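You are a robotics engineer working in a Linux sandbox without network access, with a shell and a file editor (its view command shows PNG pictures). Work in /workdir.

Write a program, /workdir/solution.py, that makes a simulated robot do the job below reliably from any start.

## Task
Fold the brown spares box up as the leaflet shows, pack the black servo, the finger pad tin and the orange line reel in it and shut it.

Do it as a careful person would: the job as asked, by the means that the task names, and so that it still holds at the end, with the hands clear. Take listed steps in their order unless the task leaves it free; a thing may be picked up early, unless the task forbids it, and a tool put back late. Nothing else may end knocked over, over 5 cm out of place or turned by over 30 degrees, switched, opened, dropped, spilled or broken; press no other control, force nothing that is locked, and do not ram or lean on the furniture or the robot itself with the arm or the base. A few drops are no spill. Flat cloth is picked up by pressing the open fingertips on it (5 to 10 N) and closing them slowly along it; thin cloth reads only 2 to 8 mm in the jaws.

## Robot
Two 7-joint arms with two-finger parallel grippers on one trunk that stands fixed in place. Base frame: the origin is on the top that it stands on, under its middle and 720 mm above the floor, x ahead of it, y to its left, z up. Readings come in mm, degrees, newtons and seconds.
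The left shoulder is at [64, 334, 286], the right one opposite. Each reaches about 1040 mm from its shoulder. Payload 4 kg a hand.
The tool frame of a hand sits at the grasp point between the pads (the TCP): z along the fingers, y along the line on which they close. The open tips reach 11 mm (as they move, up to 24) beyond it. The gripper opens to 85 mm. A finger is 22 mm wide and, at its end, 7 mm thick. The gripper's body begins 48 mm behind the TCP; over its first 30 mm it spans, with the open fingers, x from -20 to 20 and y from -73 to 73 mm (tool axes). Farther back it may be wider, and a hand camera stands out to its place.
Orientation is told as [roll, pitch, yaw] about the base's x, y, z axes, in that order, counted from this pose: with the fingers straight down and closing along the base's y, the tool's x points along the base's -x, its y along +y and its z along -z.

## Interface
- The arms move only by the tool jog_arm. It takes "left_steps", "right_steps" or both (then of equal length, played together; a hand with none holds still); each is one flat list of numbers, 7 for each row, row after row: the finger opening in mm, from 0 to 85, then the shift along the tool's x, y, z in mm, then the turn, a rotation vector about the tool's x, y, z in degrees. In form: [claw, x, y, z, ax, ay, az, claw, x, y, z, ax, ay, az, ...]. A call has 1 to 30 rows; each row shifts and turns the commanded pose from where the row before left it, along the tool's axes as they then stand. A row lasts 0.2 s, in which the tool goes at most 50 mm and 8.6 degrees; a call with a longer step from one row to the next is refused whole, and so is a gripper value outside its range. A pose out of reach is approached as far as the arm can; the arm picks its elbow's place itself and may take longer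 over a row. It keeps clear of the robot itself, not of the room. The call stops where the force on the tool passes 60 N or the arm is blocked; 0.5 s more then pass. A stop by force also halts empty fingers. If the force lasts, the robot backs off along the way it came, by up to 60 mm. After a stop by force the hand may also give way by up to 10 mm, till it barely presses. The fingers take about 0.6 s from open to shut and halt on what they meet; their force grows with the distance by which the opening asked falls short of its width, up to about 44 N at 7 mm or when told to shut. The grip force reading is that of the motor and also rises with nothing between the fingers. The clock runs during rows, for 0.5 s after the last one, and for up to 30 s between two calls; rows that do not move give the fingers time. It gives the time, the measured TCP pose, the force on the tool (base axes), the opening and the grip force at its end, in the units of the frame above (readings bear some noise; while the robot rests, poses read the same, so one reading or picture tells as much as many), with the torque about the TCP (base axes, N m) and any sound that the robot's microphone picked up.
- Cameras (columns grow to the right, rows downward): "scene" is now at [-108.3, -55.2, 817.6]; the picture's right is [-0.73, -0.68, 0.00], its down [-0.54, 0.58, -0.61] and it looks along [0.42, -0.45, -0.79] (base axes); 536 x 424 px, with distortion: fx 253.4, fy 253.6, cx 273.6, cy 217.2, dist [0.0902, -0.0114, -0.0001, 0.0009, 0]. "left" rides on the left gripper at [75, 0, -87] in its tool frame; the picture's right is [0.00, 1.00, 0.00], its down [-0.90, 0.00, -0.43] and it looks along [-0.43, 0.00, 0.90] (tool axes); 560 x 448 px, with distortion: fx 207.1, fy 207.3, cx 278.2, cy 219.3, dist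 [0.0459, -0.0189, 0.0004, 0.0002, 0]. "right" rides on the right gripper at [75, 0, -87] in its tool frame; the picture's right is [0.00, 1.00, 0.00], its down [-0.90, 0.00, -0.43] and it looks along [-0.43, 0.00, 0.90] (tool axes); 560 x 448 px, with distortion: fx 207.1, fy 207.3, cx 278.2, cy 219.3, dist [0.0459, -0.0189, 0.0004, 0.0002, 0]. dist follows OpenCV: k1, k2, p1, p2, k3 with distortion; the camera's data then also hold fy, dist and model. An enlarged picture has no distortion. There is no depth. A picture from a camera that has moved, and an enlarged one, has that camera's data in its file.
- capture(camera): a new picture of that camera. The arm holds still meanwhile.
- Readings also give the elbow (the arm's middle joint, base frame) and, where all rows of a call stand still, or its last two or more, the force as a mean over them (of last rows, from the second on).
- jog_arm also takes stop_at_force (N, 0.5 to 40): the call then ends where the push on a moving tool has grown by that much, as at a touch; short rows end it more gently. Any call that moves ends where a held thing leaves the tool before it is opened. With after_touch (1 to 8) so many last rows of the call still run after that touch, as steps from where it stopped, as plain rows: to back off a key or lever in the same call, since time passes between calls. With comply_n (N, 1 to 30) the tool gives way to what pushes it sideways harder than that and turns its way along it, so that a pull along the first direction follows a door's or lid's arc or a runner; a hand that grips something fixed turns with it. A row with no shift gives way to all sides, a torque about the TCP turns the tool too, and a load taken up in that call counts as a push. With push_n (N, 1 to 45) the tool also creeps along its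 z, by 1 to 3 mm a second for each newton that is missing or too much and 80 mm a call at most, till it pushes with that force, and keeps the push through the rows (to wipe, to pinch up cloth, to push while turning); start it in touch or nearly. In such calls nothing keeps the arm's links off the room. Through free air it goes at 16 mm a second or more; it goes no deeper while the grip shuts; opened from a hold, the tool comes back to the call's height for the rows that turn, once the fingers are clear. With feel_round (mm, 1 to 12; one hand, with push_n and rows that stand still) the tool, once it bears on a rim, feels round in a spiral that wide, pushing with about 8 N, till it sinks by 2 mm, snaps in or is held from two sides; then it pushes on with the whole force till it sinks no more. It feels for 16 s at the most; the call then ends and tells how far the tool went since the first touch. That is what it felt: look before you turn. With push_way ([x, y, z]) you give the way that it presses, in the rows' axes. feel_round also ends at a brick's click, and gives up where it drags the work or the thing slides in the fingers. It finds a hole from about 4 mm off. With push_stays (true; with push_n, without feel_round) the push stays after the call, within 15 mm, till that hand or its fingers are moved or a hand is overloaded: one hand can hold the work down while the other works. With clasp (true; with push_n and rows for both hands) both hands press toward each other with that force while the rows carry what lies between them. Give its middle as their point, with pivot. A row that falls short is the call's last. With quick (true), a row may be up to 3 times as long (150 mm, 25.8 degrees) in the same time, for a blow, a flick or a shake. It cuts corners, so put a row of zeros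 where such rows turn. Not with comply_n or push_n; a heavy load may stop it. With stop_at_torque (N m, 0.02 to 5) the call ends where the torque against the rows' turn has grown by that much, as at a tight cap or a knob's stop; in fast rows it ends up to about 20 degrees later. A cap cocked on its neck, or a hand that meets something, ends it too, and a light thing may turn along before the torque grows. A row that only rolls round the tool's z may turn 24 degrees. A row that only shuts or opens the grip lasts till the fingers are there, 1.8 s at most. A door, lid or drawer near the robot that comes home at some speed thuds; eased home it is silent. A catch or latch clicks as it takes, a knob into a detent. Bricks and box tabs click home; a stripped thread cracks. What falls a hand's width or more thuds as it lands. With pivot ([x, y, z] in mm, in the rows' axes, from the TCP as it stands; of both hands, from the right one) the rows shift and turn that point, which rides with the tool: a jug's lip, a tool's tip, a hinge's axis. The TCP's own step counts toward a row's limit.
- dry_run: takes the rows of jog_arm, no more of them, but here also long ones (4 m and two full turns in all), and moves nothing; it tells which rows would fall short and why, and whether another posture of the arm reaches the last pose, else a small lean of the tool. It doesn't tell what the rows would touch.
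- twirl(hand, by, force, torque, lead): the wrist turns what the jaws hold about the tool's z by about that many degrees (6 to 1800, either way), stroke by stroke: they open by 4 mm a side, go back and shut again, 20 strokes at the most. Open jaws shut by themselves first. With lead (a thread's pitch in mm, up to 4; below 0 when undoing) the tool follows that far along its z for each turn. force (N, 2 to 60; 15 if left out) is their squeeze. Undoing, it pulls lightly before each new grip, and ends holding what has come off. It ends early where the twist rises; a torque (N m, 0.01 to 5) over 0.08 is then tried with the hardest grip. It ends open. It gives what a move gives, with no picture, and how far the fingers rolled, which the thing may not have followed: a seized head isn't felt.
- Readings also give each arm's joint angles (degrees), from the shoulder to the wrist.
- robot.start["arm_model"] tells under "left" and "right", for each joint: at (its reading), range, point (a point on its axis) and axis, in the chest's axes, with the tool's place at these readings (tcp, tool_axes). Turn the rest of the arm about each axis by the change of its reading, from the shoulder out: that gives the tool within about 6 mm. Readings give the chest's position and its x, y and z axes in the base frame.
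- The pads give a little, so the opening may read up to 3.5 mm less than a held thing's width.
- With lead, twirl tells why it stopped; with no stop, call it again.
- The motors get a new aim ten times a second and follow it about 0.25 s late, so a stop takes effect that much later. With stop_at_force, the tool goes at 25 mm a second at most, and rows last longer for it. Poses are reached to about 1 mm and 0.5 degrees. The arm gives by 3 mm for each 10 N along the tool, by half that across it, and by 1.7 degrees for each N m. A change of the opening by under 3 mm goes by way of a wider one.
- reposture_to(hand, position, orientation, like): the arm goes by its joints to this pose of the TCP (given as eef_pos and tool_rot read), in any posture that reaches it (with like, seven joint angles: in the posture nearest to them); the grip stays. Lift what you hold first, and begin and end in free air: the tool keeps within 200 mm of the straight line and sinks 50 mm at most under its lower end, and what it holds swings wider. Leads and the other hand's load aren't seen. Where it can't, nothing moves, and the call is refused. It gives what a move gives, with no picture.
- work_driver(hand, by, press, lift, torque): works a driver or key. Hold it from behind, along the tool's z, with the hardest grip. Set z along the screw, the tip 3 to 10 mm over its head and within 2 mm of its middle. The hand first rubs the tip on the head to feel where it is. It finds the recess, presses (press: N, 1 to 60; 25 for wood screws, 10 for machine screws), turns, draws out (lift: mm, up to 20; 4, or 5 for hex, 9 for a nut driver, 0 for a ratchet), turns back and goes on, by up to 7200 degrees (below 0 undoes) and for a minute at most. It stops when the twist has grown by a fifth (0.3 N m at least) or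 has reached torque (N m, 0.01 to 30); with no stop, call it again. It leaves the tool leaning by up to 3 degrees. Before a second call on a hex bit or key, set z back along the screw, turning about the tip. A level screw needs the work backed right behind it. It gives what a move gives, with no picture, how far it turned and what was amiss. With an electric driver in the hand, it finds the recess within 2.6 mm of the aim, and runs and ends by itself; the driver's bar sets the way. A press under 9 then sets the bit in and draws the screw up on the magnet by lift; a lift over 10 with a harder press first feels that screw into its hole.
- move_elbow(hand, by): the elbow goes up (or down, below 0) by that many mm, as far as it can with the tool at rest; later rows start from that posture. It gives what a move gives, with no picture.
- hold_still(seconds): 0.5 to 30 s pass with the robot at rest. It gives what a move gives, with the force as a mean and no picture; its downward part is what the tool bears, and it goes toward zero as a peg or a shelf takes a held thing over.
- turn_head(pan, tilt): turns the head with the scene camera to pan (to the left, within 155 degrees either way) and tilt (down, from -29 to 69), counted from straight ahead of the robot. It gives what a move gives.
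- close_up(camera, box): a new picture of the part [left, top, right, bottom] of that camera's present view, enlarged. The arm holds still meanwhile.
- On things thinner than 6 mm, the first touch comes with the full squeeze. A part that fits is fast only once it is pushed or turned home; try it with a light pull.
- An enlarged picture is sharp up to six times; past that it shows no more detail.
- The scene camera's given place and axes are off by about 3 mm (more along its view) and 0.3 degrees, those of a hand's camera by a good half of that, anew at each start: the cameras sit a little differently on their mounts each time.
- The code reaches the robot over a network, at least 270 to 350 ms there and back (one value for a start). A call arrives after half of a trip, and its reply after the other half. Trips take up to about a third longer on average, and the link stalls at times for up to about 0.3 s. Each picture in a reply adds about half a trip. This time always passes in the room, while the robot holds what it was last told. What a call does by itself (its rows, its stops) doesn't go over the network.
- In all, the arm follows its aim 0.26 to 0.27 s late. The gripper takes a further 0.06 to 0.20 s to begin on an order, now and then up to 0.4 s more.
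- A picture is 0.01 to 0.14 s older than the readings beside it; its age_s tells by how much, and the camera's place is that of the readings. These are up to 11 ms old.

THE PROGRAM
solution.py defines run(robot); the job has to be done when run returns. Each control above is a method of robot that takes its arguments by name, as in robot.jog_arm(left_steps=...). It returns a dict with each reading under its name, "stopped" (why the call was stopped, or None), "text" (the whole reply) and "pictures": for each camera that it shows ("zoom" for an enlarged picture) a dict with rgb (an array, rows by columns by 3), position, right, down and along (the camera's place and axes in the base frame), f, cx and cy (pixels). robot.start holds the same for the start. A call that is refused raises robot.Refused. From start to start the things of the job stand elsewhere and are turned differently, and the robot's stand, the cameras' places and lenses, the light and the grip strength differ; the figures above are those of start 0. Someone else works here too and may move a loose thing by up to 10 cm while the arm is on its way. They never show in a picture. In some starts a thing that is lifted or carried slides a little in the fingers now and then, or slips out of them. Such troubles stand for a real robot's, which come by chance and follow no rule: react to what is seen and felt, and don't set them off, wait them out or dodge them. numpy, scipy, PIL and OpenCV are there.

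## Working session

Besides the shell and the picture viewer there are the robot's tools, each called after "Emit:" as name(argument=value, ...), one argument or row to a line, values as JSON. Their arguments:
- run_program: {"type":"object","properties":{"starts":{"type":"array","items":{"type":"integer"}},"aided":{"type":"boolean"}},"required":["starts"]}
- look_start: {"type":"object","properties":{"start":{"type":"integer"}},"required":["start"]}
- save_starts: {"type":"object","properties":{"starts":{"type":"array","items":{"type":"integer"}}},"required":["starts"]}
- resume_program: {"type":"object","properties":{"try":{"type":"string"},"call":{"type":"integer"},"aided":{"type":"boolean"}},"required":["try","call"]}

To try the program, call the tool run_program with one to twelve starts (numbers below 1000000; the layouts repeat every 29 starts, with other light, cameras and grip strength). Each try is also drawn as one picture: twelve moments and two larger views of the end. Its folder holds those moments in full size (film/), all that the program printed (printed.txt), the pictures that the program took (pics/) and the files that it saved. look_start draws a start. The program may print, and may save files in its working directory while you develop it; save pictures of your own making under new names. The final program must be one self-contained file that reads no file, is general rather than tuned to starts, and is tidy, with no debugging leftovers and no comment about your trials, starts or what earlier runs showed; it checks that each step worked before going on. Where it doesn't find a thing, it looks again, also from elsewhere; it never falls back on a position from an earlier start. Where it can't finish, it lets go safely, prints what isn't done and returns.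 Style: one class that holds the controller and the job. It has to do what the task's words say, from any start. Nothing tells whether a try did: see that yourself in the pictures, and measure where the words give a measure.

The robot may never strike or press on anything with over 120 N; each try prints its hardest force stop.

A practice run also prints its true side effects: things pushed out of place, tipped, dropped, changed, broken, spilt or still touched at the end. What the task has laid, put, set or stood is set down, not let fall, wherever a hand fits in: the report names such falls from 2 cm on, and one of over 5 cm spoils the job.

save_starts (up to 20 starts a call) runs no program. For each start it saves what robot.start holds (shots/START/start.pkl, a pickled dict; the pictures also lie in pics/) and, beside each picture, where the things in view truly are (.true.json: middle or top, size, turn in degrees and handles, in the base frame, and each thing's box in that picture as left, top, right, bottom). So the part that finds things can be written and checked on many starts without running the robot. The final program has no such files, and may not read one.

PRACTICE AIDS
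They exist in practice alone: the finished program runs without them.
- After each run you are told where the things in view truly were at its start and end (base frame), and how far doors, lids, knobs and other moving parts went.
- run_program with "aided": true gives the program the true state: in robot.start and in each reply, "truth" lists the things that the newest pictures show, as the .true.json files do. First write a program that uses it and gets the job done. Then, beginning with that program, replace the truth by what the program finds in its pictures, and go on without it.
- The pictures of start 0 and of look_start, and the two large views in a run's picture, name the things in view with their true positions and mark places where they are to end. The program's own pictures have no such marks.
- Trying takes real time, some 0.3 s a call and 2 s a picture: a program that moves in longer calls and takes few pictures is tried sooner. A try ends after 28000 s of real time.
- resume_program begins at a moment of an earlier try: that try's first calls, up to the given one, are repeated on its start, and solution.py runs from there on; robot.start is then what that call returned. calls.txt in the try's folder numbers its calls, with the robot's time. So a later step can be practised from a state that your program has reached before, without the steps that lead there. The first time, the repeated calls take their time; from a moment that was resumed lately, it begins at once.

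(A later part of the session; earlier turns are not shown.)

```bash
cd /workdir; cat src/g_drag.py src/g_place.py src/i_job.py
```

```text
    # ------------------------------------------------------------------ sliding the blank

    @staticmethod
    def as_slide(place):
        """A place of the box as x and y of the middle of the blank, and its turn."""
        origin, axes = place
        return vec(*(origin + 85 * axes[:, 1])[:2], heading_of(axes))

    @staticmethod
    def from_slide(q):
        axes = turn(Z, q[..., 2].ravel()).reshape(*q.shape[:-1], 3, 3)
        return q * (1, 1, 0) - 85 * axes[..., 1], axes

    def rim(self, angles, spacing=30):
        """Points along the edges of all panels, in the box frame."""
        points = []
        for name, (R, t) in self.panel_frames(angles).items():
            outline = np.array([(x, y, CARD / 2) for x, y in PANELS[name][3]])
            for a, b in zip(outline, np.roll(outline, 1, 0)):
                points += list(np.linspace(a, b, int(np.linalg.norm(b - a) / spacing) + 1, endpoint=False) @ R.T + t)
        return np.array(points)

    def blank_gap(self, q, rim):
        """Least distance of the blank, at these slide places, from the leaflet, the table's edges and the trunk."""
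        origin, axes = self.from_slide(q)
        points = origin[..., None, :] + rim @ np.swapaxes(axes, -1, -2)
        trunk = np.where(rim[:, 2] > 5, self.trunk_gap(points) + 8, 99)
        edges = (self.table_gaps(points) + (0, 0, 0, 80)).min(-1)
        return np.minimum.reduce([self.leaflet_gap(points), edges, trunk]).min(-1)

    def slide_path(self, start, goal, done):
        """Slide places that lead the blank to its goal, clear of the room, and how much clearance they lack."""
        rim, t, rng = self.rim(self.angles_after(done), 45), np.linspace(0, 1, 25), np.random.default_rng(3)
        goal = vec(*goal[:2], start[2] + wrap(goal[2] - start[2]))
        ends = self.blank_gap(np.array([start, goal]), rim)
        rise = np.linalg.norm((goal - start) * (1, 1, 3)) / 8
        need = np.minimum.reduce([ends[0] - 2 + rise * t, ends[1] - 2 + rise * (1 - t), 0 * t + 25])
        bumps = np.stack([np.interp(t, (0, .25, .75, 1), weights) for weights in ((0, 1, 0, 0), (0, 0, 1, 0))], 1)
        line, bend = start + t[:, None] * (goal - start), np.zeros((1, 2, 3))
        for spread in (1, .5, .25, 0):
            q = line + bumps @ bend
            lack = np.maximum(need - self.blank_gap(q, rim), 0).max(1)
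            k = np.argmin(lack + np.linalg.norm(np.diff(q, axis=1) * (1, 1, 3), axis=2).sum(1) / 25)
            if lack[k] < 1:
                break
            noise = rng.normal(size=(60, 1, 3)) + .6 * rng.normal(size=(60, 2, 3))
            noise[0] = 0
            bend = bend[k] + spread * noise * (45, 45, 10 * bool(done))
        return q[k], lack[k]

    def handles(self):
        """Tool poses, in the box frame, that pinch a wall which stands up."""
        poses = []
        for name in ("right side", "left side"):
            if name in self.done:
                point, out = vec(*PANELS[name][1], 26), vec(*PANELS[name][2], 0)
                along = np.cross(Z, out)
                for station, flip, lean in itertools.product((-45, 0, 45), (90, -90), np.linspace(-42, 42, 7)):
                    R = self.tool_turn(np.degrees(np.arctan2(out[1], out[0])) + flip, lean * along[:2])
                    poses.append((point + (station - .5 * lean) * along - TIP[2] * R[:, 2], R, (lean / 20) ** 2))
        p, R, cost = map(np.array, zip(*poses))
        free = self.card_gap(self.hand_balls(p, R, 36), self.angles, ("right side", "left side")) > 0
        return p[free], R[free], cost[free]

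    def slide_poses(self, hand, path):
        """Ways for a hand to take the blank along a path: by a wall, or by a fingertip while all is flat."""
        origin, axes = self.from_slide(path)
        if self.done:
            p, R, cost = self.handles()
            return origin + np.einsum("kij,nj->nki", axes, p), axes @ R[:, None], cost
        spots = [(x, y, CARD) for x in (-50, 0, 50) for y in (-60, 0, 60, 190, 270)]
        ways = list(itertools.product(spots, (-90, 0, 90), (-40, -20, 0, 20, 40), (-25, 0, 25)))
        spot, style = np.array([way[0] for way in ways]), np.array([way[1:] for way in ways], float)
        at = origin + np.einsum("kij,nj->nki", axes, spot)
        span = at - self.shoulder[hand]
        bearing = np.degrees(np.arctan2(span[..., 1], span[..., 0]))
        R = turn(Z, bearing.ravel()).reshape(*bearing.shape, 3, 3) @ self.tool_turn(style[:, 0], style[:, 1:])[:, None]
        return at + self.tip_offset(R), R, (np.hypot(*style[:, 1:].T) / 12) ** 2 + np.abs(spot[:, 1] - 40) / 30

    def plan_slide(self, path):
        """The hand and its poses that take the blank farthest along a path in one go."""
        best = (0, None, None, None)
        for hand in HANDS:
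            p, R, cost = self.slide_poses(hand, path)
            margin, alive = np.full(len(p), 30.0), np.arange(len(p))
            for k in range(len(path)):
                balls, ease = self.arm_shape(hand, p[alive, k][:, None] + np.outer((0, 60), Z), R[alive, k][:, None], 30)
                margin[alive] = np.minimum(margin[alive], np.minimum(ease, self.room_gap(hand, balls)).min(1))
                alive = alive[margin[alive] > 5]
                if not len(alive):
                    break
                i = alive[np.argmax((margin - cost)[alive])]
                worth = 40 * k + margin[i] - cost[i] - np.linalg.norm(p[i, 0] - self.aim[hand].p) / 60
                if k and (best[1] is None or worth > best[0]):
                    best = (worth, hand, p[i, :k + 1], R[i, :k + 1])
        return best[1:]

    def slide(self, hand, p, R):
        """Takes hold of the blank and slides it through these poses; tells whether it was still there to take."""
        width, before = 36.0 if self.done else 0.0, self.place
        above, way = Aim(p[0] + 60 * Z, R[0], width), [Aim(*pose) for pose in zip(p, R)]
        goals = {hand: above}
        if min(self.arms_apart(hand, aim, self.aim[OTHER[hand]]) for aim in way) < 50 or self.aim[OTHER[hand]].p[2] < 150:
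            goals[OTHER[hand]] = self.aside(OTHER[hand], above, *way)
        self.bring(goals)
        self.find_box([hand])
        shift = self.place[0] + self.place[1] @ ((p[0] - before[0]) @ before[1]) - p[0]
        if np.linalg.norm(shift) > 15:
            return False
        way = [aim._replace(p=aim.p + shift * (1 - k / len(way)), step=20) for k, aim in enumerate(way)]
        if self.done:
            self.must_move({hand: [way[0]._replace(p=way[0].p + 50 * Z, width=width)] + [way[0]._replace(width=w) for w in (width, 16, 8)]})
            self.pinch(hand)
            self.must_move({hand: way[1:]})
            self.pinch(hand, width)
        else:
            self.must_move({hand: self.press(hand, way[0], 10)})
            down = self.aim[hand].p - way[0].p
            self.must_move({hand: [aim._replace(p=aim.p + down, step=14) for aim in way[1:]]})
        self.lift_off(hand)
        return True

    def slide_to(self, goal, names, later):
        """Slides the blank to a slide place, in as many goes as it takes till these steps can be done there."""
        for _ in range(10):
            now = self.as_slide(self.place)
            goal = vec(*goal[:2], goal[2] if self.done else now[2])
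            near = self.travel(now, goal) < 9
            if near or self.travel(now, goal) < 60 and self.steps_at(now, self.done, 6.0)[0][:len(names)] == names:
                self.clear_way([now[None]], later)
                return
            path = self.slide_path(now, goal, self.done)[0]
            self.clear_way([path], later)
            length = np.r_[0, np.cumsum(self.travel(path[:-1], path[1:]))]
            marks = np.linspace(0, length[-1], int(length[-1] / 24) + 2)
            path = np.stack([np.interp(marks, length, column) for column in path.T], 1)
            hand, p, R = self.plan_slide(path)
            if hand is None:
                break
            if self.slide(hand, p, R):
                self.place = self.from_slide(path[len(p) - 1])
                self.find_box([hand])
        raise Setback("the blank could not be slid to where both hands reach it")

    # ------------------------------------------------------------------ choosing where to work

    def step_for(self, name, done):
        """The ways to do a step, with all the card standing that may stand by then."""
        key = name, bool(done)
        if key not in self.steps:
            stage = next(k for k, names in enumerate(STAGES) if name in names)
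            angles = self.angles_after([other for names in STAGES[:stage + 1] for other in names if other != name and done])
            build = {"front wall": self.front_step, "back wall": self.back_step, "lid": self.lid_step}
            self.steps[key] = build[name](angles) if name in build else (self.ear_step if "ear" in name else self.flap_step)(name, angles)
        return self.steps[key]

    @staticmethod
    def angles_after(done):
        """The angles at which the panels stand after these steps."""
        angles = {}
        for name in done:
            if "side" in name:
                angles.update({name.replace("side", ear): -41 for ear in ("front ear", "back ear")})
            if name == "front wall":
                angles.update({"wall top": 90, "inner wall": 90})
            if name == "lid":
                angles.update({"back wall": 90, "lid flap": 90})
            angles[name] = {"lid flap": 57, "back wall": 22}.get(name, 90)
        return angles

    @staticmethod
    def next_steps(done):
        """The steps of which any may come next."""
        return next(([name for name in names if name not in done] for names in STAGES if set(names) - set(done)), [])

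    def score_at(self, name, q, done):
        """How well a step can be done at a slide place; below zero it cannot."""
        key = (name, bool(done), *q.round(1))
        if key not in self.scores:
            rim = self.rim(self.angles_after(done + [name] * (name != "lid")), 60)
            free = self.blank_gap(q, rim[rim[:, 2] > 5]) > 8
            self.scores[key] = self.rate_step(self.step_for(name, done), self.from_slide(q), 0.0)[0] if free else -99.0
        return self.scores[key]

    def steps_at(self, q, done, enough):
        """The steps that can be done in a row at a slide place, and the least of their scores."""
        names, least = [], 35.0
        while True:
            name = next((n for n in self.next_steps(done + names) if self.score_at(n, q, done + names) >= enough), None)
            if name is None:
                return names, least
            least = min(least, self.score_at(name, q, done + names))
            names.append(name)

    def candidates(self, now, done):
        """Slide places near both arms where the blank is clear of the room, the nearer ones likelier first.

        While all is flat the blank can only be shifted, not turned.
        """
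        rng = np.random.default_rng(4)
        q = rng.uniform((40, -620, -180), (620, 480, 180), (40000 if done else 4000, 3))
        q[:, 2] = q[:, 2] if done else now[2]
        q = q[np.maximum(*(np.linalg.norm(q[:, :2] - s[:2], axis=1) for s in self.shoulder.values())) < 880]
        luck, rim = rng.uniform(.4, 1, len(q)), self.rim(self.angles_after(done), 60)
        for part in (rim[::13], rim[::4], rim):
            free = self.blank_gap(q, part) > 20
            q, luck = q[free], luck[free]
        return q[np.argsort(self.travel(now, q) * luck)]

    @staticmethod
    def travel(a, b):
        """How far the blank's ends go between two slide places."""
        return np.hypot(np.linalg.norm((b - a)[..., :2], axis=-1), 3 * wrap((b - a)[..., 2]))

    def places(self, now, done):
        """Choices of where to do the next steps, the best first: the slide path to that place, and those steps."""
        found, rng, rim = [], np.random.default_rng(5), self.rim(self.angles_after(done), 60)

        def consider(q):
            for enough in (8.0, 1.0):
                names, least = self.steps_at(q, done, enough)
                if names:
                    travel = self.travel(now, q)
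                    worth = 12 * len(names) + min(least, 20) - 40 * (least < 8) + min(self.blank_gap(q, rim), 40) / 5
                    found.append((worth - travel / 30 - 10 * (travel > 0), q, names))
                    found.sort(key=lambda entry: -entry[0])
                    return

        begun = len(self.scores)
        for q in [now, *self.candidates(now, done)]:
            consider(q)
            if found and len(self.scores) - begun > (450 if found[0][0] > 10 else 1200):
                break
        for _ in range(40 if found else 0):
            q = found[rng.integers(min(3, len(found)))][1] + rng.normal(size=3) * (18, 18, 6 * bool(done))
            if self.blank_gap(q, rim) > 20:
                consider(q)
        offered = []
        for _, q, names in found[:8] + found[8::6]:
            if len(offered) < 3 and all(self.travel(q, other) > 250 for other in offered):
                path, lack = self.slide_path(now, q, done)
                if lack < 8:
                    offered.append(q)
                    yield path, names

    def plan_work(self, now, done, effort):
        """The slide paths and the steps at the end of each, for all that is left to do; None if there is no way."""
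        if not self.next_steps(done):
            return []
        for path, names in self.places(now, done):
            rest = self.plan_work(path[-1], done + names, effort)
            if rest is not None:
                return [(path, names)] + rest
            if len(self.scores) > effort:
                break
        return None

    # ------------------------------------------------------------------ the job

    def survey(self):
        """Lifts the hands over the leaflet's height and finds the table, the leaflet, the blank and the things."""
        if self.table is None:
            views = [self.view(picture) for picture in self.robot.start["pictures"].values()]
            self.move({hand: [self.aim[hand]._replace(p=vec(*self.aim[hand].p[:2], 370))] for hand in HANDS})
            views += self.look("scene")
        else:
            views = self.look(*HANDS)
            for side in (-300, 300):
                self.face(vec(350, side, 0))
                views += self.look("scene")
        self.find_table(views)
        self.find_leaflet(views)
        views = [self.crop(view) for view in views]
        _, q, _, agreed = self.fit_box(views, self.search_box(views), {}, 4, 1)
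        if agreed < .85:
            raise Setback("the blank was not seen")
        self.place = self.from_slide(q)
        self.seek_items(views)

    def work(self):
        """Does all that is left to do."""
        if self.place is None:
            self.survey()
        else:
            self.face(self.place[0])
            self.find_box(("scene", *HANDS))
            if len(self.items) < len(ITEMS):
                self.seek_items(self.look("scene", *HANDS))
        plan = self.plan_work(self.as_slide(self.place), self.done, len(self.scores) + 9000)
        if plan is None:
            raise Setback("no place was found where both hands reach the card")
        unpacked = sum("back wall" not in names for _, names in itertools.takewhile(lambda leg: "back wall" not in leg[1], plan)) + 1
        for k, (path, names) in enumerate(plan):
            self.slide_to(path[-1], names, [later for later, _ in plan[k + 1:unpacked]])
            for name in names:
                if name == "back wall":
                    self.pack()
                self.fold(name)

    def let_go(self):
        """Sets down what is carried, opens a pinch and lifts the hands that are low, the higher one first."""
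        if self.carrying and self.grips():
            self.set_down(27.0)
        self.carrying = None
        if self.pinching:
            self.pinch(self.pinching, 30)
        low = sorted((hand for hand in HANDS if self.pose(hand)[0][2] < 95), key=lambda hand: -self.pose(hand)[0][2])
        if low:
            self.lift_off(*low)

    def withdraw(self):
        """Takes both hands away from the box."""
        for hand in HANDS:
            self.bring({hand: self.aside(hand, self.aim[OTHER[hand]], Aim(self.place[0] + 60 * Z, DOWN))})

    def attempt(self, action):
        """Carries out an action; gives what went wrong, or None."""
        try:
            action()
        except (Setback, self.robot.Refused) as error:
            self.note(f"setback: {error}")
            return str(error)

    def run(self):
        for _ in range(14):
            trouble = self.attempt(self.work)
            self.attempt(self.let_go)
            if not trouble:
                break
        if self.place is not None:
            self.attempt(self.withdraw)
        if trouble:
            left = [name for names in STAGES for name in names if name not in self.done]
            loose = [name for name in ITEMS if name not in self.items or not self.is_packed(name)]
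            print(f"Not finished, as {trouble}. Not folded: {', '.join(left) or 'nothing'}. Not packed: {', '.join(loose) or 'nothing'}.")
        else:
            print("The box is folded, packed and shut.")
```

```bash
cd /workdir; cat src/h_fold.py dev/devjob.py dev/fake.py dev/e20.py dev/mk.sh
```

```text
    # ------------------------------------------------------------------ folding

    def posed(self, p, R, step=45.0):
        """The aim for a tool pose that is given in the box frame."""
        return Aim(self.place[0] + self.place[1] @ p, self.place[1] @ R, 0.0, step)

    def take_up(self, name, first, lift=65.0):
        """Chooses how to do a step here, brings both hands over it and looks where the box now is.

        Gives the pushing hand, the holding hand, and the push and the hold in the box frame.
        """
        step = self.step_for(name, self.done)
        for _ in range(3):
            score, hand, i, j = self.rate_step(step, self.place, 0.0)
            if score < 0:
                raise Setback(f"the hands cannot both reach the {name}")
            push, hold = ({key: value[k] for key, value in ways.items() if key != "width"}
                          for ways, k in ((step["push"], i), (step["hold"], j)))
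            goals = {hand: (push["p"][first], push["R"][first]), OTHER[hand]: (hold["p"][0] + lift * Z, hold["R"][0])}
            self.bring({h: self.posed(*pose) for h, pose in goals.items()})
            self.find_box(HANDS)
            if all(np.linalg.norm(self.posed(*pose).p - self.aim[h].p) < 14 for h, pose in goals.items()):
                return hand, OTHER[hand], push, hold
        raise Setback("the box did not stay where it was seen")

    def pry(self, hand, held, crease, R, out, depth, angle, squeeze):
        """Sets the fingertips against a flap's edge and lifts it by friction; corrects the crease by what is felt."""
        holder = OTHER[hand]

        def at(r, z, force, step=45):
            return self.loaded(hand, Aim(crease + r * out + z * Z, R), force, step)

        self.must_move({holder: self.press(holder, held, 38),
                        hand: [at(depth + 11, 8, 0 * Z, 25), at(depth + 9, 0, 4 * Z, 4)]})
        self.note("down", hand, holder)
        crease[2] = self.pose(hand)[0][2] if self.force(hand)[2] > 1.5 else crease[2]
        brace = self.loaded(holder, held, 38 * Z - .6 * squeeze * out, 3)
        self.must_move({hand: [at(depth, 0, 3 * Z + out, 4), at(depth, 0, 2 * Z + squeeze * out, 3)],
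                        holder: [self.aim[holder]] * 3 + [brace]})
        self.note("push", hand, holder)
        if dot(self.force(hand), out) > .4 * squeeze:
            crease += (dot(self.pose(hand)[0] - crease, out) - depth) * out
        way = []
        for a in np.radians(np.arange(0, angle + 1, 3)):
            radial, across = np.cos(a) * out + np.sin(a) * Z, np.sin(a) * out - np.cos(a) * Z
            way.append(at(depth * np.cos(a), depth * np.sin(a), squeeze * radial + min(24 * a, 5) * across))
        self.must_move({hand: way})
        self.note("pried", hand, holder)

    def fold_flap(self, name):
        """Pries a side, a wing or the flap up, gets behind its edge and pushes it right over, as it springs half back."""
        hand, holder, push, hold = self.take_up(name, 1)
        most, dwell = next(value for key, value in OVERBEND.items() if name.endswith(key))
        held, depth = self.posed(hold["p"][0], hold["R"][0]), push["depth"]
        out = self.place[1] @ vec(*PANELS[name][2], 0)
        spot, R = self.posed(push["spot"], push["R"][0])[:2]
        crease = spot + self.tip_offset(R, out)

        def at(r, z, force=0 * Z, speed=45):
            return self.loaded(hand, Aim(crease + r * out + z * Z, R), force, speed)

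        self.pry(hand, held, crease, R, out, depth, 36, 18)
        way = [at(depth + 6, .55 * depth, speed=8), at(depth + 6, 3, speed=12), at(depth - 2, 2, 12 * out, 4)]
        for a in np.radians(np.arange(20, 91, 7)):
            way.append(at(depth * np.cos(a), 2 + min(depth * (np.sin(a) - .26), depth - 17), max(12 - 5 * a, 6) * out))
        self.must_move({hand: way, holder: [self.loaded(holder, held, 38 * Z - 5 * out, 2)]})
        self.note("upright", hand, holder)
        way, radius = [], depth - 12
        for a in np.radians(np.linspace(100, most - 3, 6)):
            force = np.interp(a, np.radians((132, 150)), (6, 20)) if "side" in name else 6
            way.append(at(radius * np.cos(a) + 1.5 * np.sin(a), radius * np.sin(a) + 1.5 - 1.5 * np.cos(a),
                          force * (np.sin(a) * out - np.cos(a) * Z), 8))
        for _ in range(4):
            self.must_move({hand: way})
            corner = self.pose(hand)[0] - crease - 1.5 * Z
            reached = np.degrees(np.arctan2(corner[2], dot(corner, out))) % 360 + 2.3
            self.note(f"over {reached:.1f}", hand, holder)
            if reached > most - 2 or self.force(hand)[2] > 38:
                break
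            way = [self.shifted(hand, -min(1.1 * (most - reached), 6) * Z, 4)]
        if dwell:
            self.must_move({hand: [self.aim[hand]] * dwell})
        self.lift_off(hand, holder)

    def sweep_ear(self, name):
        hand, holder, push, hold = self.take_up(name, 0)
        way = [self.posed(*pose) for pose in zip(push["path"], push["turns"])]
        self.must_move({holder: self.press(holder, self.posed(hold["p"][0], hold["R"][0]), 22),
                        hand: [way[0]._replace(step=15)] + way[1:7]})
        self.must_move({hand: way[7:] + way[-1:] * 14})
        self.note("swept", hand, holder)
        self.must_move({hand: way[-2:7:-1]})
        self.lift_off(hand, holder)

    def roll_front(self, name):
        """Rolls the front strip over the ears, pushes its end home from inside and presses its tabs into their slots."""
        hand, holder, push, hold = self.take_up(name, 1)
        held, out = self.posed(hold["p"][0], hold["R"][0]), -self.place[1][:, 1]
        spot, R = self.posed(push["spot"], push["R"][0])[:2]
        crease = spot + 149 * out + self.tip_offset(R, out)

        def at(y, z, force=0 * Z, speed=45):
            return self.loaded(hand, Aim(crease - (149 + y) * out + z * Z, R), force, speed)

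        self.pry(hand, held, crease, R, out, 50.2, 45, 14)
        self.must_move({hand: [at(-205, 32, speed=8), at(-205, 3, speed=12)],
                        holder: [self.loaded(holder, held, 38 * Z - 4 * out, 2)]})
        self.note("seat", hand, holder)
        self.must_move({hand: [at(y, z, f * out, 6) for y, z, f in (
            (-197, 2, 9), (-188, 20, 8), (-168, 48, 5), (-140, 66, 4), (-110, 71, 3), (-82, 67, 2))]})
        self.note("rolled", hand, holder)
        self.must_move({hand: [at(y, z, f * out + g * Z, 5) for y, z, f, g in (
            (-70, 60, 2, 3), (-66, 52, 1, 8), (-72, 64, 1, 2), (-60, 57, 2, 4), (-48, 52, 1, 5), (-42, 46, 0, 5))]})
        self.note("over", hand, holder)
        self.must_move({hand: [at(-39, 36, 4 * Z, 5), at(-41, 22, 4 * Z - 2 * out, 5)]})
        inside = self.place[1] @ push["R"][-1]
        base = crease - 149 * out - self.tip_offset(R, out) + self.tip_offset(inside, -out)

        def home(y, z, f, g, speed=4):
            self.must_move({hand: [self.loaded(hand, Aim(base - y * out + z * Z, inside), g * Z - f * out, speed)],
                            holder: [self.loaded(holder, held, 46 * Z + .6 * f * out, 3)]})
            self.note(f"home {y:.0f} {z} {f}", hand, holder)
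            return dot(base - self.pose(hand)[0], out)

        self.clicks = 0
        y = home(-70, 10, 4, 2)
        for _ in range(3):
            home(y - 2, 9, 14, -2)
            home(max(y - 10, -89), 13, 24, -4, 3)
            y = home(max(y - 18, -89), 20, 26, -4, 2)
            y = home(home(y, 20, 9, 0) - 1, 9, 9, 3)
            if y > -80:
                continue
            top = Aim(crease - 56 * out + 52 * Z - self.tip_offset(R, out) + self.tip_offset(R), R)
            within = Aim(base + 68 * out + 9 * Z, inside, 0, 8)
            self.must_move({hand: [within, within._replace(p=within.p + 55 * Z, step=20), top._replace(p=top.p + 12 * Z, step=20),
                                   self.loaded(hand, top, 26 * Z)], holder: [self.loaded(holder, held, 38 * Z, 3)]})
            self.note("top", hand, holder)
            if self.clicks:
                break
            self.must_move({hand: [top._replace(p=top.p + 12 * Z, step=10), within._replace(p=within.p + 55 * Z - 15 * out, step=20),
                                   within._replace(p=within.p - 15 * out, step=15)]})
            y = home(-70, 10, 4, 2)
        self.lift_off(hand, holder)

    def crease_back(self, name):
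        """Raises the lid by a wing and holds it up for a while, so that it will bend at the foot of the back wall."""
        hand, holder, push, hold = self.take_up(name, 0)
        way = [self.posed(*pose, 16) for pose in zip(push["path"], push["turns"])]
        self.must_move({holder: self.press(holder, self.posed(hold["p"][0], hold["R"][0]), 28),
                        hand: [way[0]._replace(p=way[0].p + 60 * Z, width=36)] * 2 + [way[0]._replace(width=36)]})
        self.pinch(hand)
        self.must_move({hand: way[1:7] + way[6:7] * 10})
        self.note("raised", hand)
        self.must_move({hand: way[7:]})
        self.pinch(hand, 30)
        self.note("let go", hand)
        self.lift_off(hand, holder)

    def shut_lid(self, name):
        """One hand brings the lid over from behind and clamps it; the other bends the flap in behind the front wall."""
        hand, holder, push, hold = self.take_up(name, 0, 45.0)
        back = self.place[1][:, 1]
        behind, clamp = ([self.posed(*pose, 16) for pose in zip(push[part], push[part + " turns"])] for part in ("behind", "clamp"))
        stop, guide = (self.posed(hold["p"][k], hold["R"][k], 20) for k in (0, -1))

        def off(aim, shift, step=20):
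            return aim._replace(p=aim.p + shift, step=step)

        def tuck(away, step=5):
            return self.loaded(holder, off(guide, -away * back), -2 * back, step)

        self.must_move({hand: [aim._replace(step=40) for aim in behind[:2]],
                        holder: [off(stop, 35 * Z - 12 * back), off(stop, -10 * back), off(stop, 0 * Z, 5)]})
        self.note("behind", hand, holder)
        self.must_move({hand: behind[2:8]})
        self.note("raise", hand, holder)
        self.must_move({hand: behind[8:]})
        self.note("raise", hand, holder)
        self.must_move({hand: [self.loaded(hand, clamp[0], force * Z) for force in (6, 28)]})
        self.note("clamp", hand, holder)
        self.must_move({holder: [off(stop, -35 * back), off(guide, -50 * back, 30), tuck(20, 10)]})
        self.note("tuck 20", holder)
        self.must_move({holder: [tuck(0, 4)]})
        self.note("tuck 0", holder)
        self.must_move({hand: [self.loaded(hand, aim, 28 * Z) for aim in clamp[1:] for _ in range(2)],
                        holder: [tuck(0)] * 3 + [tuck(9, 1.5), tuck(25)]})
        self.note("lower", hand, holder)
        top = off(guide, 22 * back - 3 * Z)
        self.must_move({holder: [off(guide, -25 * back + 35 * Z), off(top, 38 * Z), self.loaded(holder, top, 12 * Z)]})
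        self.note("press", hand, holder)
        self.must_move({holder: [self.aim[holder]] * 10})
        self.lift_off(hand, holder)

    def fold(self, name):
        """Does a step, and looks whether the card stays as it should."""
        moves = {"front wall": self.roll_front, "back wall": self.crease_back, "lid": self.shut_lid}
        moves.get(name, self.sweep_ear if "ear" in name else self.fold_flap)(name)
        wanted = {panel: angle for panel, angle in self.angles_after(self.done + [name]).items()
                  if self.angles_after(self.done).get(panel) != angle}
        self.angles = {**dict.fromkeys(wanted, 0.0), **self.angles}
        halfway = {panel: (self.angles[panel] + angle) / 2 for panel, angle in wanted.items()}
        self.find_box(HANDS, {**self.angles, **wanted}, {**self.angles, **halfway})
        self.note("done " + name)
        if self.angles[name] < next(angle for key, angle in LEAST_ANGLE.items() if name.endswith(key)):
            raise Setback(f"the {name} did not stay folded")
        self.done.append(name)
        if name == "front wall":
            self.angles.update(dict.fromkeys(TRAY, 90.0))


import builtins, time, pickle, traceback, os
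np.set_printoptions(precision=1, suppress=True, linewidth=220)
_log = open('log.txt', 'w')
def print(*a): builtins.print(*a, file=_log, flush=True)
SHORT = lambda n: ''.join(w[0] for w in n.split()).upper() if ' ' in n else n
OVERRIDE = True


class Dev(BoxJob):
    def __init__(self, robot):
        self.T = {}; self.ncall = 0; self.npic = 0
        if 'STATE' in globals():
            import base64
            self.__dict__.update(pickle.loads(base64.b64decode(STATE))); self.robot = robot; self.reply = robot.start
            self.aim = {h: Aim(*x) for h, x in self.aim.items()}; self.steps, self.scores, self.shaped = {}, {}, (None, None)
            self.npic = 0
        else:
            BoxJob.__init__(self, robot)
        self.fake = 'Fake' in str(type(robot)); self.cpu = time.process_time()
        self.upd(robot.start)

    def state(self):
        return {k: ({h: tuple(x) for h, x in v.items()} if k == 'aim' else v) for k, v in self.__dict__.items() if k not in ('robot', 'reply', 'steps', 'scores', 'shaped', 'shots')}

    def upd(self, r):
        new = {t['name'].replace('brown spares box', '').strip() or 'box': t for t in r.get('truth', []) or []}
        self.T.update(new)
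        if 'box' in new:
            b = new['box']; o = vec(*b['centre'][:2], 0); yaw = b['yaw']; t = new.get('lid flap')
            if 'inside' in new: o = vec(*new['inside']['top'][:2], 0) + 2 * turn(Z, yaw)[:, 1] * -1
            if t and 'lid' in self.T and 'back wall' in self.T and abs(self.T['lid']['now']) < 3 and abs(self.T['back wall']['now']) < 3:
                d = vec(*t['pivot']) - o; yaw += wrap(np.degrees(np.arctan2(d[1], d[0])) - 90 - yaw)
            self.tp = o, turn(Z, yaw)

    def call(self, name, **a):
        before = self.reply
        if not self.fake:
            with open('states.pkl', 'ab') as f: pickle.dump((self.ncall, self.state()), f)
        r = BoxJob.call(self, name, **a)
        keep = lambda d: {k: v for k, v in d.items() if k not in ('pictures', 'truth', 'arm_model')}
        if name in ('jog_arm', 'move_elbow') and not self.fake:
            with open('calls.pkl', 'ab') as f: pickle.dump((name, a, keep(before), keep(r)), f)
        self.upd(r); self.ncall += 1
        if name == 'capture':
            p = r['pictures'][a['camera']]
            self.shots = getattr(self, 'shots', [])[-7:] + [({**p, 'rgb': cv2.imencode('.png', p['rgb'])[1]}, keep(self.reply))]
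        if r.get('stopped'): print(self.ncall, 'STOP', name, r['stopped'][:110])
        for k in r:
            if 'leant' in k or 'touch' in k: print(self.ncall, 'KEY', k, r[k])
        if name == 'move_elbow': print('  elbow', a['hand'], round(a['by']), before[a['hand'] + '_joint angles'][2], r[a['hand'] + '_joint angles'][2])
        return r

    def log_look(self, kind, n, state, *args):
        with open('looks.pkl', 'ab') as f: pickle.dump((self.ncall, kind, self.shots[-n:], state, args, dict(self.T), getattr(self, 'tp', None)), f)

    def truths(self):
        t = self.T['leaflet']; self.leaflet = (vec(*t['centre'][:2], 0), turn(Z, t['yaw']))
        self.place = self.tp
        for n in ITEMS:
            if n in self.T: self.items[n] = (vec(*self.T[n]['centre'][:2], self.T[n]['foot_top_z'][0]), self.T[n]['yaw'])

    def survey(self):
        if self.fake:
            self.find_table([self.view(p) for p in self.robot.start['pictures'].values()]); self.truths()
            self.move({hand: [self.aim[hand]._replace(p=vec(*self.aim[hand].p[:2], 370))] for hand in HANDS}); return
        BoxJob.survey(self)
        print(self.ncall, self.reply['time'], 'survey', self.as_slide(self.place), self.leaflet[0], {SHORT(n): v[0][:2] for n, v in self.items.items()})
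        if 'leaflet' in self.T: print('   leaflet error', self.leaflet[0][:2] - self.T['leaflet']['centre'][:2], round(wrap(heading_of(self.leaflet[1]) - self.T['leaflet']['yaw']), 1))

    def look(self, *cameras):
        return [] if self.fake else BoxJob.look(self, *cameras)

    def find_box(self, cameras, *guesses):
        if self.fake:
            self.angles = dict(guesses[0]) if guesses else self.angles; self.reply['time'] += .6 * len(cameras); return
        was, n, state = self.as_slide(self.place), self.ncall, pickle.loads(pickle.dumps(self.state()))
        try:
            BoxJob.find_box(self, cameras, *guesses)
        finally:
            self.log_look('box', len(cameras), state, cameras, guesses)
        s = f"{self.ncall} {self.reply['time']:.0f}   box {self.as_slide(self.place)} moved {self.travel(was, self.as_slide(self.place)):.1f}" + ' WIDE' * (self.ncall - n > len(cameras))
        if hasattr(self, 'tp'):
            e = (self.place[0] - self.tp[0]) @ self.tp[1]; a = wrap(heading_of(self.place[1]) - heading_of(self.tp[1]))
            off = {k: (round(v), round(self.T[k]['now'])) for k, v in self.angles.items() if k in self.T and abs(v - self.T[k]['now']) > 7}
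            s += f" err {e[:2]} {a:.1f} " + ' '.join(f'{SHORT(k)}{v[0]}/{v[1]}' for k, v in off.items())
            if OVERRIDE and (np.linalg.norm(e) > 7 or abs(a) > 2.5): self.place = self.tp; s += ' OVERRIDDEN'
        else: s += ' ' + ' '.join(f'{SHORT(k)}{v:.0f}' for k, v in self.angles.items() if abs(v - state['angles'].get(k, 0)) > 3)
        print(s)

    def find_item(self, name, views):
        if self.fake: return True
        state = pickle.loads(pickle.dumps(self.state())); ok = BoxJob.find_item(self, name, views); self.log_look('item', 1, state, name)
        s = f"{self.ncall} {self.reply['time']:.0f}   {name} " + (f"{self.items[name][0]} {self.items[name][1]:.0f}" if ok else 'NOT SEEN')
        if ok and name in self.T: s += f" err {self.items[name][0][:2] - self.T[name]['centre'][:2]} {wrap(2 * (self.items[name][1] - self.T[name]['yaw'])) / 2 * (name == SERVO):.0f} tilt {self.T[name]['tilt']}"
        print(s); return ok

    def grips(self):
        return self.fake or BoxJob.grips(self)

    def raise_elbows(self):
        if not self.fake: BoxJob.raise_elbows(self)

    def plan_work(self, now, done, effort):
        plan = BoxJob.plan_work(self, now, done, effort)
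        if len(done) == len(self.done): print(self.ncall, 'PLAN', *[f"{p[-1].round().astype(int).tolist()}{','.join(map(SHORT, n))}" for p, n in plan or []], f'cpu {time.process_time() - self.cpu:.0f}')
        return plan

    def carry(self, name, spots, costs):
        print(self.ncall, f"{self.reply['time']:.0f} CARRY", name, self.items[name][0][:2], len(spots))
        ok = BoxJob.carry(self, name, spots, costs)
        if self.fake or not ok: print('   ->', ok and self.items[name][0][:2])
        return ok

    def slide(self, hand, p, R):
        print(self.ncall, f"{self.reply['time']:.0f} SLIDE", hand, len(p), 'at', (p[0] - self.place[0]) @ self.place[1], 'z', R[0][:, 2] @ self.place[1])
        return BoxJob.slide(self, hand, p, R)

    def take_up(self, name, *a):
        r = BoxJob.take_up(self, name, *a); hand, _, push, hold = r
        lean = lambda R: np.degrees(np.arcsin(-R[:2, 2])).round().astype(int).tolist()
        hd = lambda R: round(heading_of(R))
        print(self.ncall, f"{self.reply['time']:.0f} STEP", SHORT(name), round(self.rate_step(self.step_for(name, self.done), self.place)[0]), hand, 'at', push['p'][0, :2].round(), hd(push['R'][0]), lean(push['R'][0]), 'hold', hold['p'][0, :2].round(), hd(hold['R'][0]), lean(hold['R'][0]))
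        return r

    def ang(self):
        now = {k: round(v['now']) for k, v in self.T.items() if 'now' in v}; was = getattr(self, 'was', {})
        ch = {k: v for k, v in now.items() if abs(v - was.get(k, 0)) > (1 if 'lid' not in k else 0)}; self.was = {**was, **ch}
        return ' '.join(f"{SHORT(k)}{v}" for k, v in ch.items())

    def note(self, tag, *hands):
        if self.place is None or self.fake and 'setback' not in tag: return print(self.ncall, tag) if 'setback' in tag else None
        o, B = self.place; to, tB = getattr(self, 'tp', self.place)
        s = f"{self.reply['time']:.0f}   . {tag}:"
        for h in hands[:getattr(self, 'nh', 2)]:
            p, R = self.pose(h); tip = p + self.reach(np.clip(self.reply[h + '_gripper_width'], 0, 85)) * R[:, 2]
            s += f" {h[0]} tip{(tip - o) @ B} e{np.round((p - self.aim[h].p) @ B).astype(int)} F{np.round(self.force(h) @ B).astype(int)}"
            if self.aim[h].width: s += f" w{self.reply[h + '_gripper_width']}/{self.reply[h + '_grip_force']}"
        tilt = self.T.get('box', {}).get('tilt')
        print(self.ncall, s, '|', self.ang(), *(['| box', np.round((to - o) @ B)[:2], round(np.degrees(np.arcsin((B.T @ tB)[1, 0])), 1), tilt or ''] if np.linalg.norm(to - o) > 4 or abs((B.T @ tB)[1, 0]) > .025 or tilt else []), self.reply.get('heard') or '')

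    @staticmethod
    def reach(width):
        return np.sqrt(57.5 ** 2 - (width / 2 - 5.5) ** 2) - 33

    def attempt(self, action):
        def loud():
            try: action()
            except (Setback, self.robot.Refused):
                print('   in', ' < '.join(f.name for f in traceback.extract_tb(__import__('sys').exc_info()[2])[:1:-1])); self.fails = getattr(self, 'fails', 0) + 1; raise
        if getattr(self, 'fails', 0) >= MOST_FAILS and action == self.work: return 'too many setbacks'
        return BoxJob.attempt(self, loud)
"""kinematic fake robot for dry tests: python dev/fake.py START"""
import os; os.environ['OMP_NUM_THREADS']=os.environ['OPENBLAS_NUM_THREADS']='1'
import sys,pickle,json,os,copy,numpy as np
sys.path.insert(0,'/workdir/dev')
from maps import truth
from scipy.spatial.transform import Rotation as Rot
DOWN=np.diag([-1.,1,-1])
class Fake:
    class Refused(Exception): pass
    def __init__(s,n):
        s.start=pickle.load(open(f'/workdir/shots/{n}/start.pkl','rb')); T=truth(n); s.start['truth']=list(T.values()); s.r=dict(s.start); s.r.pop('truth'); s.job=None
    def jog_arm(s,**a):
        s.r=dict(s.r)
        for h in ('left','right'):
            if h+'_steps' in a:
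                rows=np.array(a[h+'_steps']).reshape(-1,7); assert len(rows)<=30
                p=np.array(s.r[h+'_eef_pos'],float); R=Rot.from_euler('xyz',s.r[h+'_tool_rot'],degrees=True).as_matrix()@DOWN
                for r in rows:
                    assert np.linalg.norm(r[1:4])<=50 and np.linalg.norm(r[4:])<=8.6 and 0<=r[0]<=85,r
                    p=p+R@r[1:4]; R=R@Rot.from_rotvec(np.radians(r[4:])).as_matrix()
                s.r[h+'_eef_pos']=list(p); s.r[h+'_tool_rot']=list(Rot.from_matrix(R@DOWN).as_euler('xyz',degrees=True)); s.r[h+'_gripper_width']=r[0]
        s.r['time']+=.9+.2*len(rows); return s.r
    def __getattr__(s,n): return lambda **a:s.r
if __name__=='__main__':
  os.environ['OMP_NUM_THREADS']='1'
  for n in eval(sys.argv[1]):
    os.makedirs(f'/tmp/fake{n}',exist_ok=True); os.chdir(f'/tmp/fake{n}'); g={}; exec(open('/workdir/solution.py').read(),g)
    F=Fake(n)
    if 'STATE' in g:
        import base64; st=pickle.loads(base64.b64decode(g['STATE']))
        for h,(p,R,*_) in st['aim'].items():
            for d in (F.r,F.start): d[h+'_eef_pos']=list(p); d[h+'_tool_rot']=list(Rot.from_matrix(R@DOWN).as_euler('xyz',degrees=True))
    print('==',n,end=' '); g['run'](F); sys.stdout.flush()
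MOST_FAILS = 4


def run(robot):
    j = Dev(robot)
    try:
        j.run()
    except Exception:
        print(traceback.format_exc())
    print('END', j.reply['time'], 'cpu', round(time.process_time() - j.cpu), j.done[-1:], j.ang())
    builtins.print('end', j.reply['time'], j.done[-1:], 'setbacks', getattr(j, 'fails', 0))
#!/bin/bash
# mk.sh eN [run call] : build experiment (with the state saved after that call of that run)
cd /workdir; cat src/*.py dev/devjob.py dev/$1.py > solution.py
if [ -n "$2" ]; then python - $2 $3 >> solution.py <<'P'
import sys,glob,pickle,base64
f=open(glob.glob(f'/workdir/runs/{sys.argv[1]}*')[0]+'/states.pkl','rb')
while 1:
    n,s=pickle.load(f)
    if n==int(sys.argv[2]): break
print('STATE =',repr(base64.b64encode(pickle.dumps(s))))
P
fi
python -m py_compile solution.py
```

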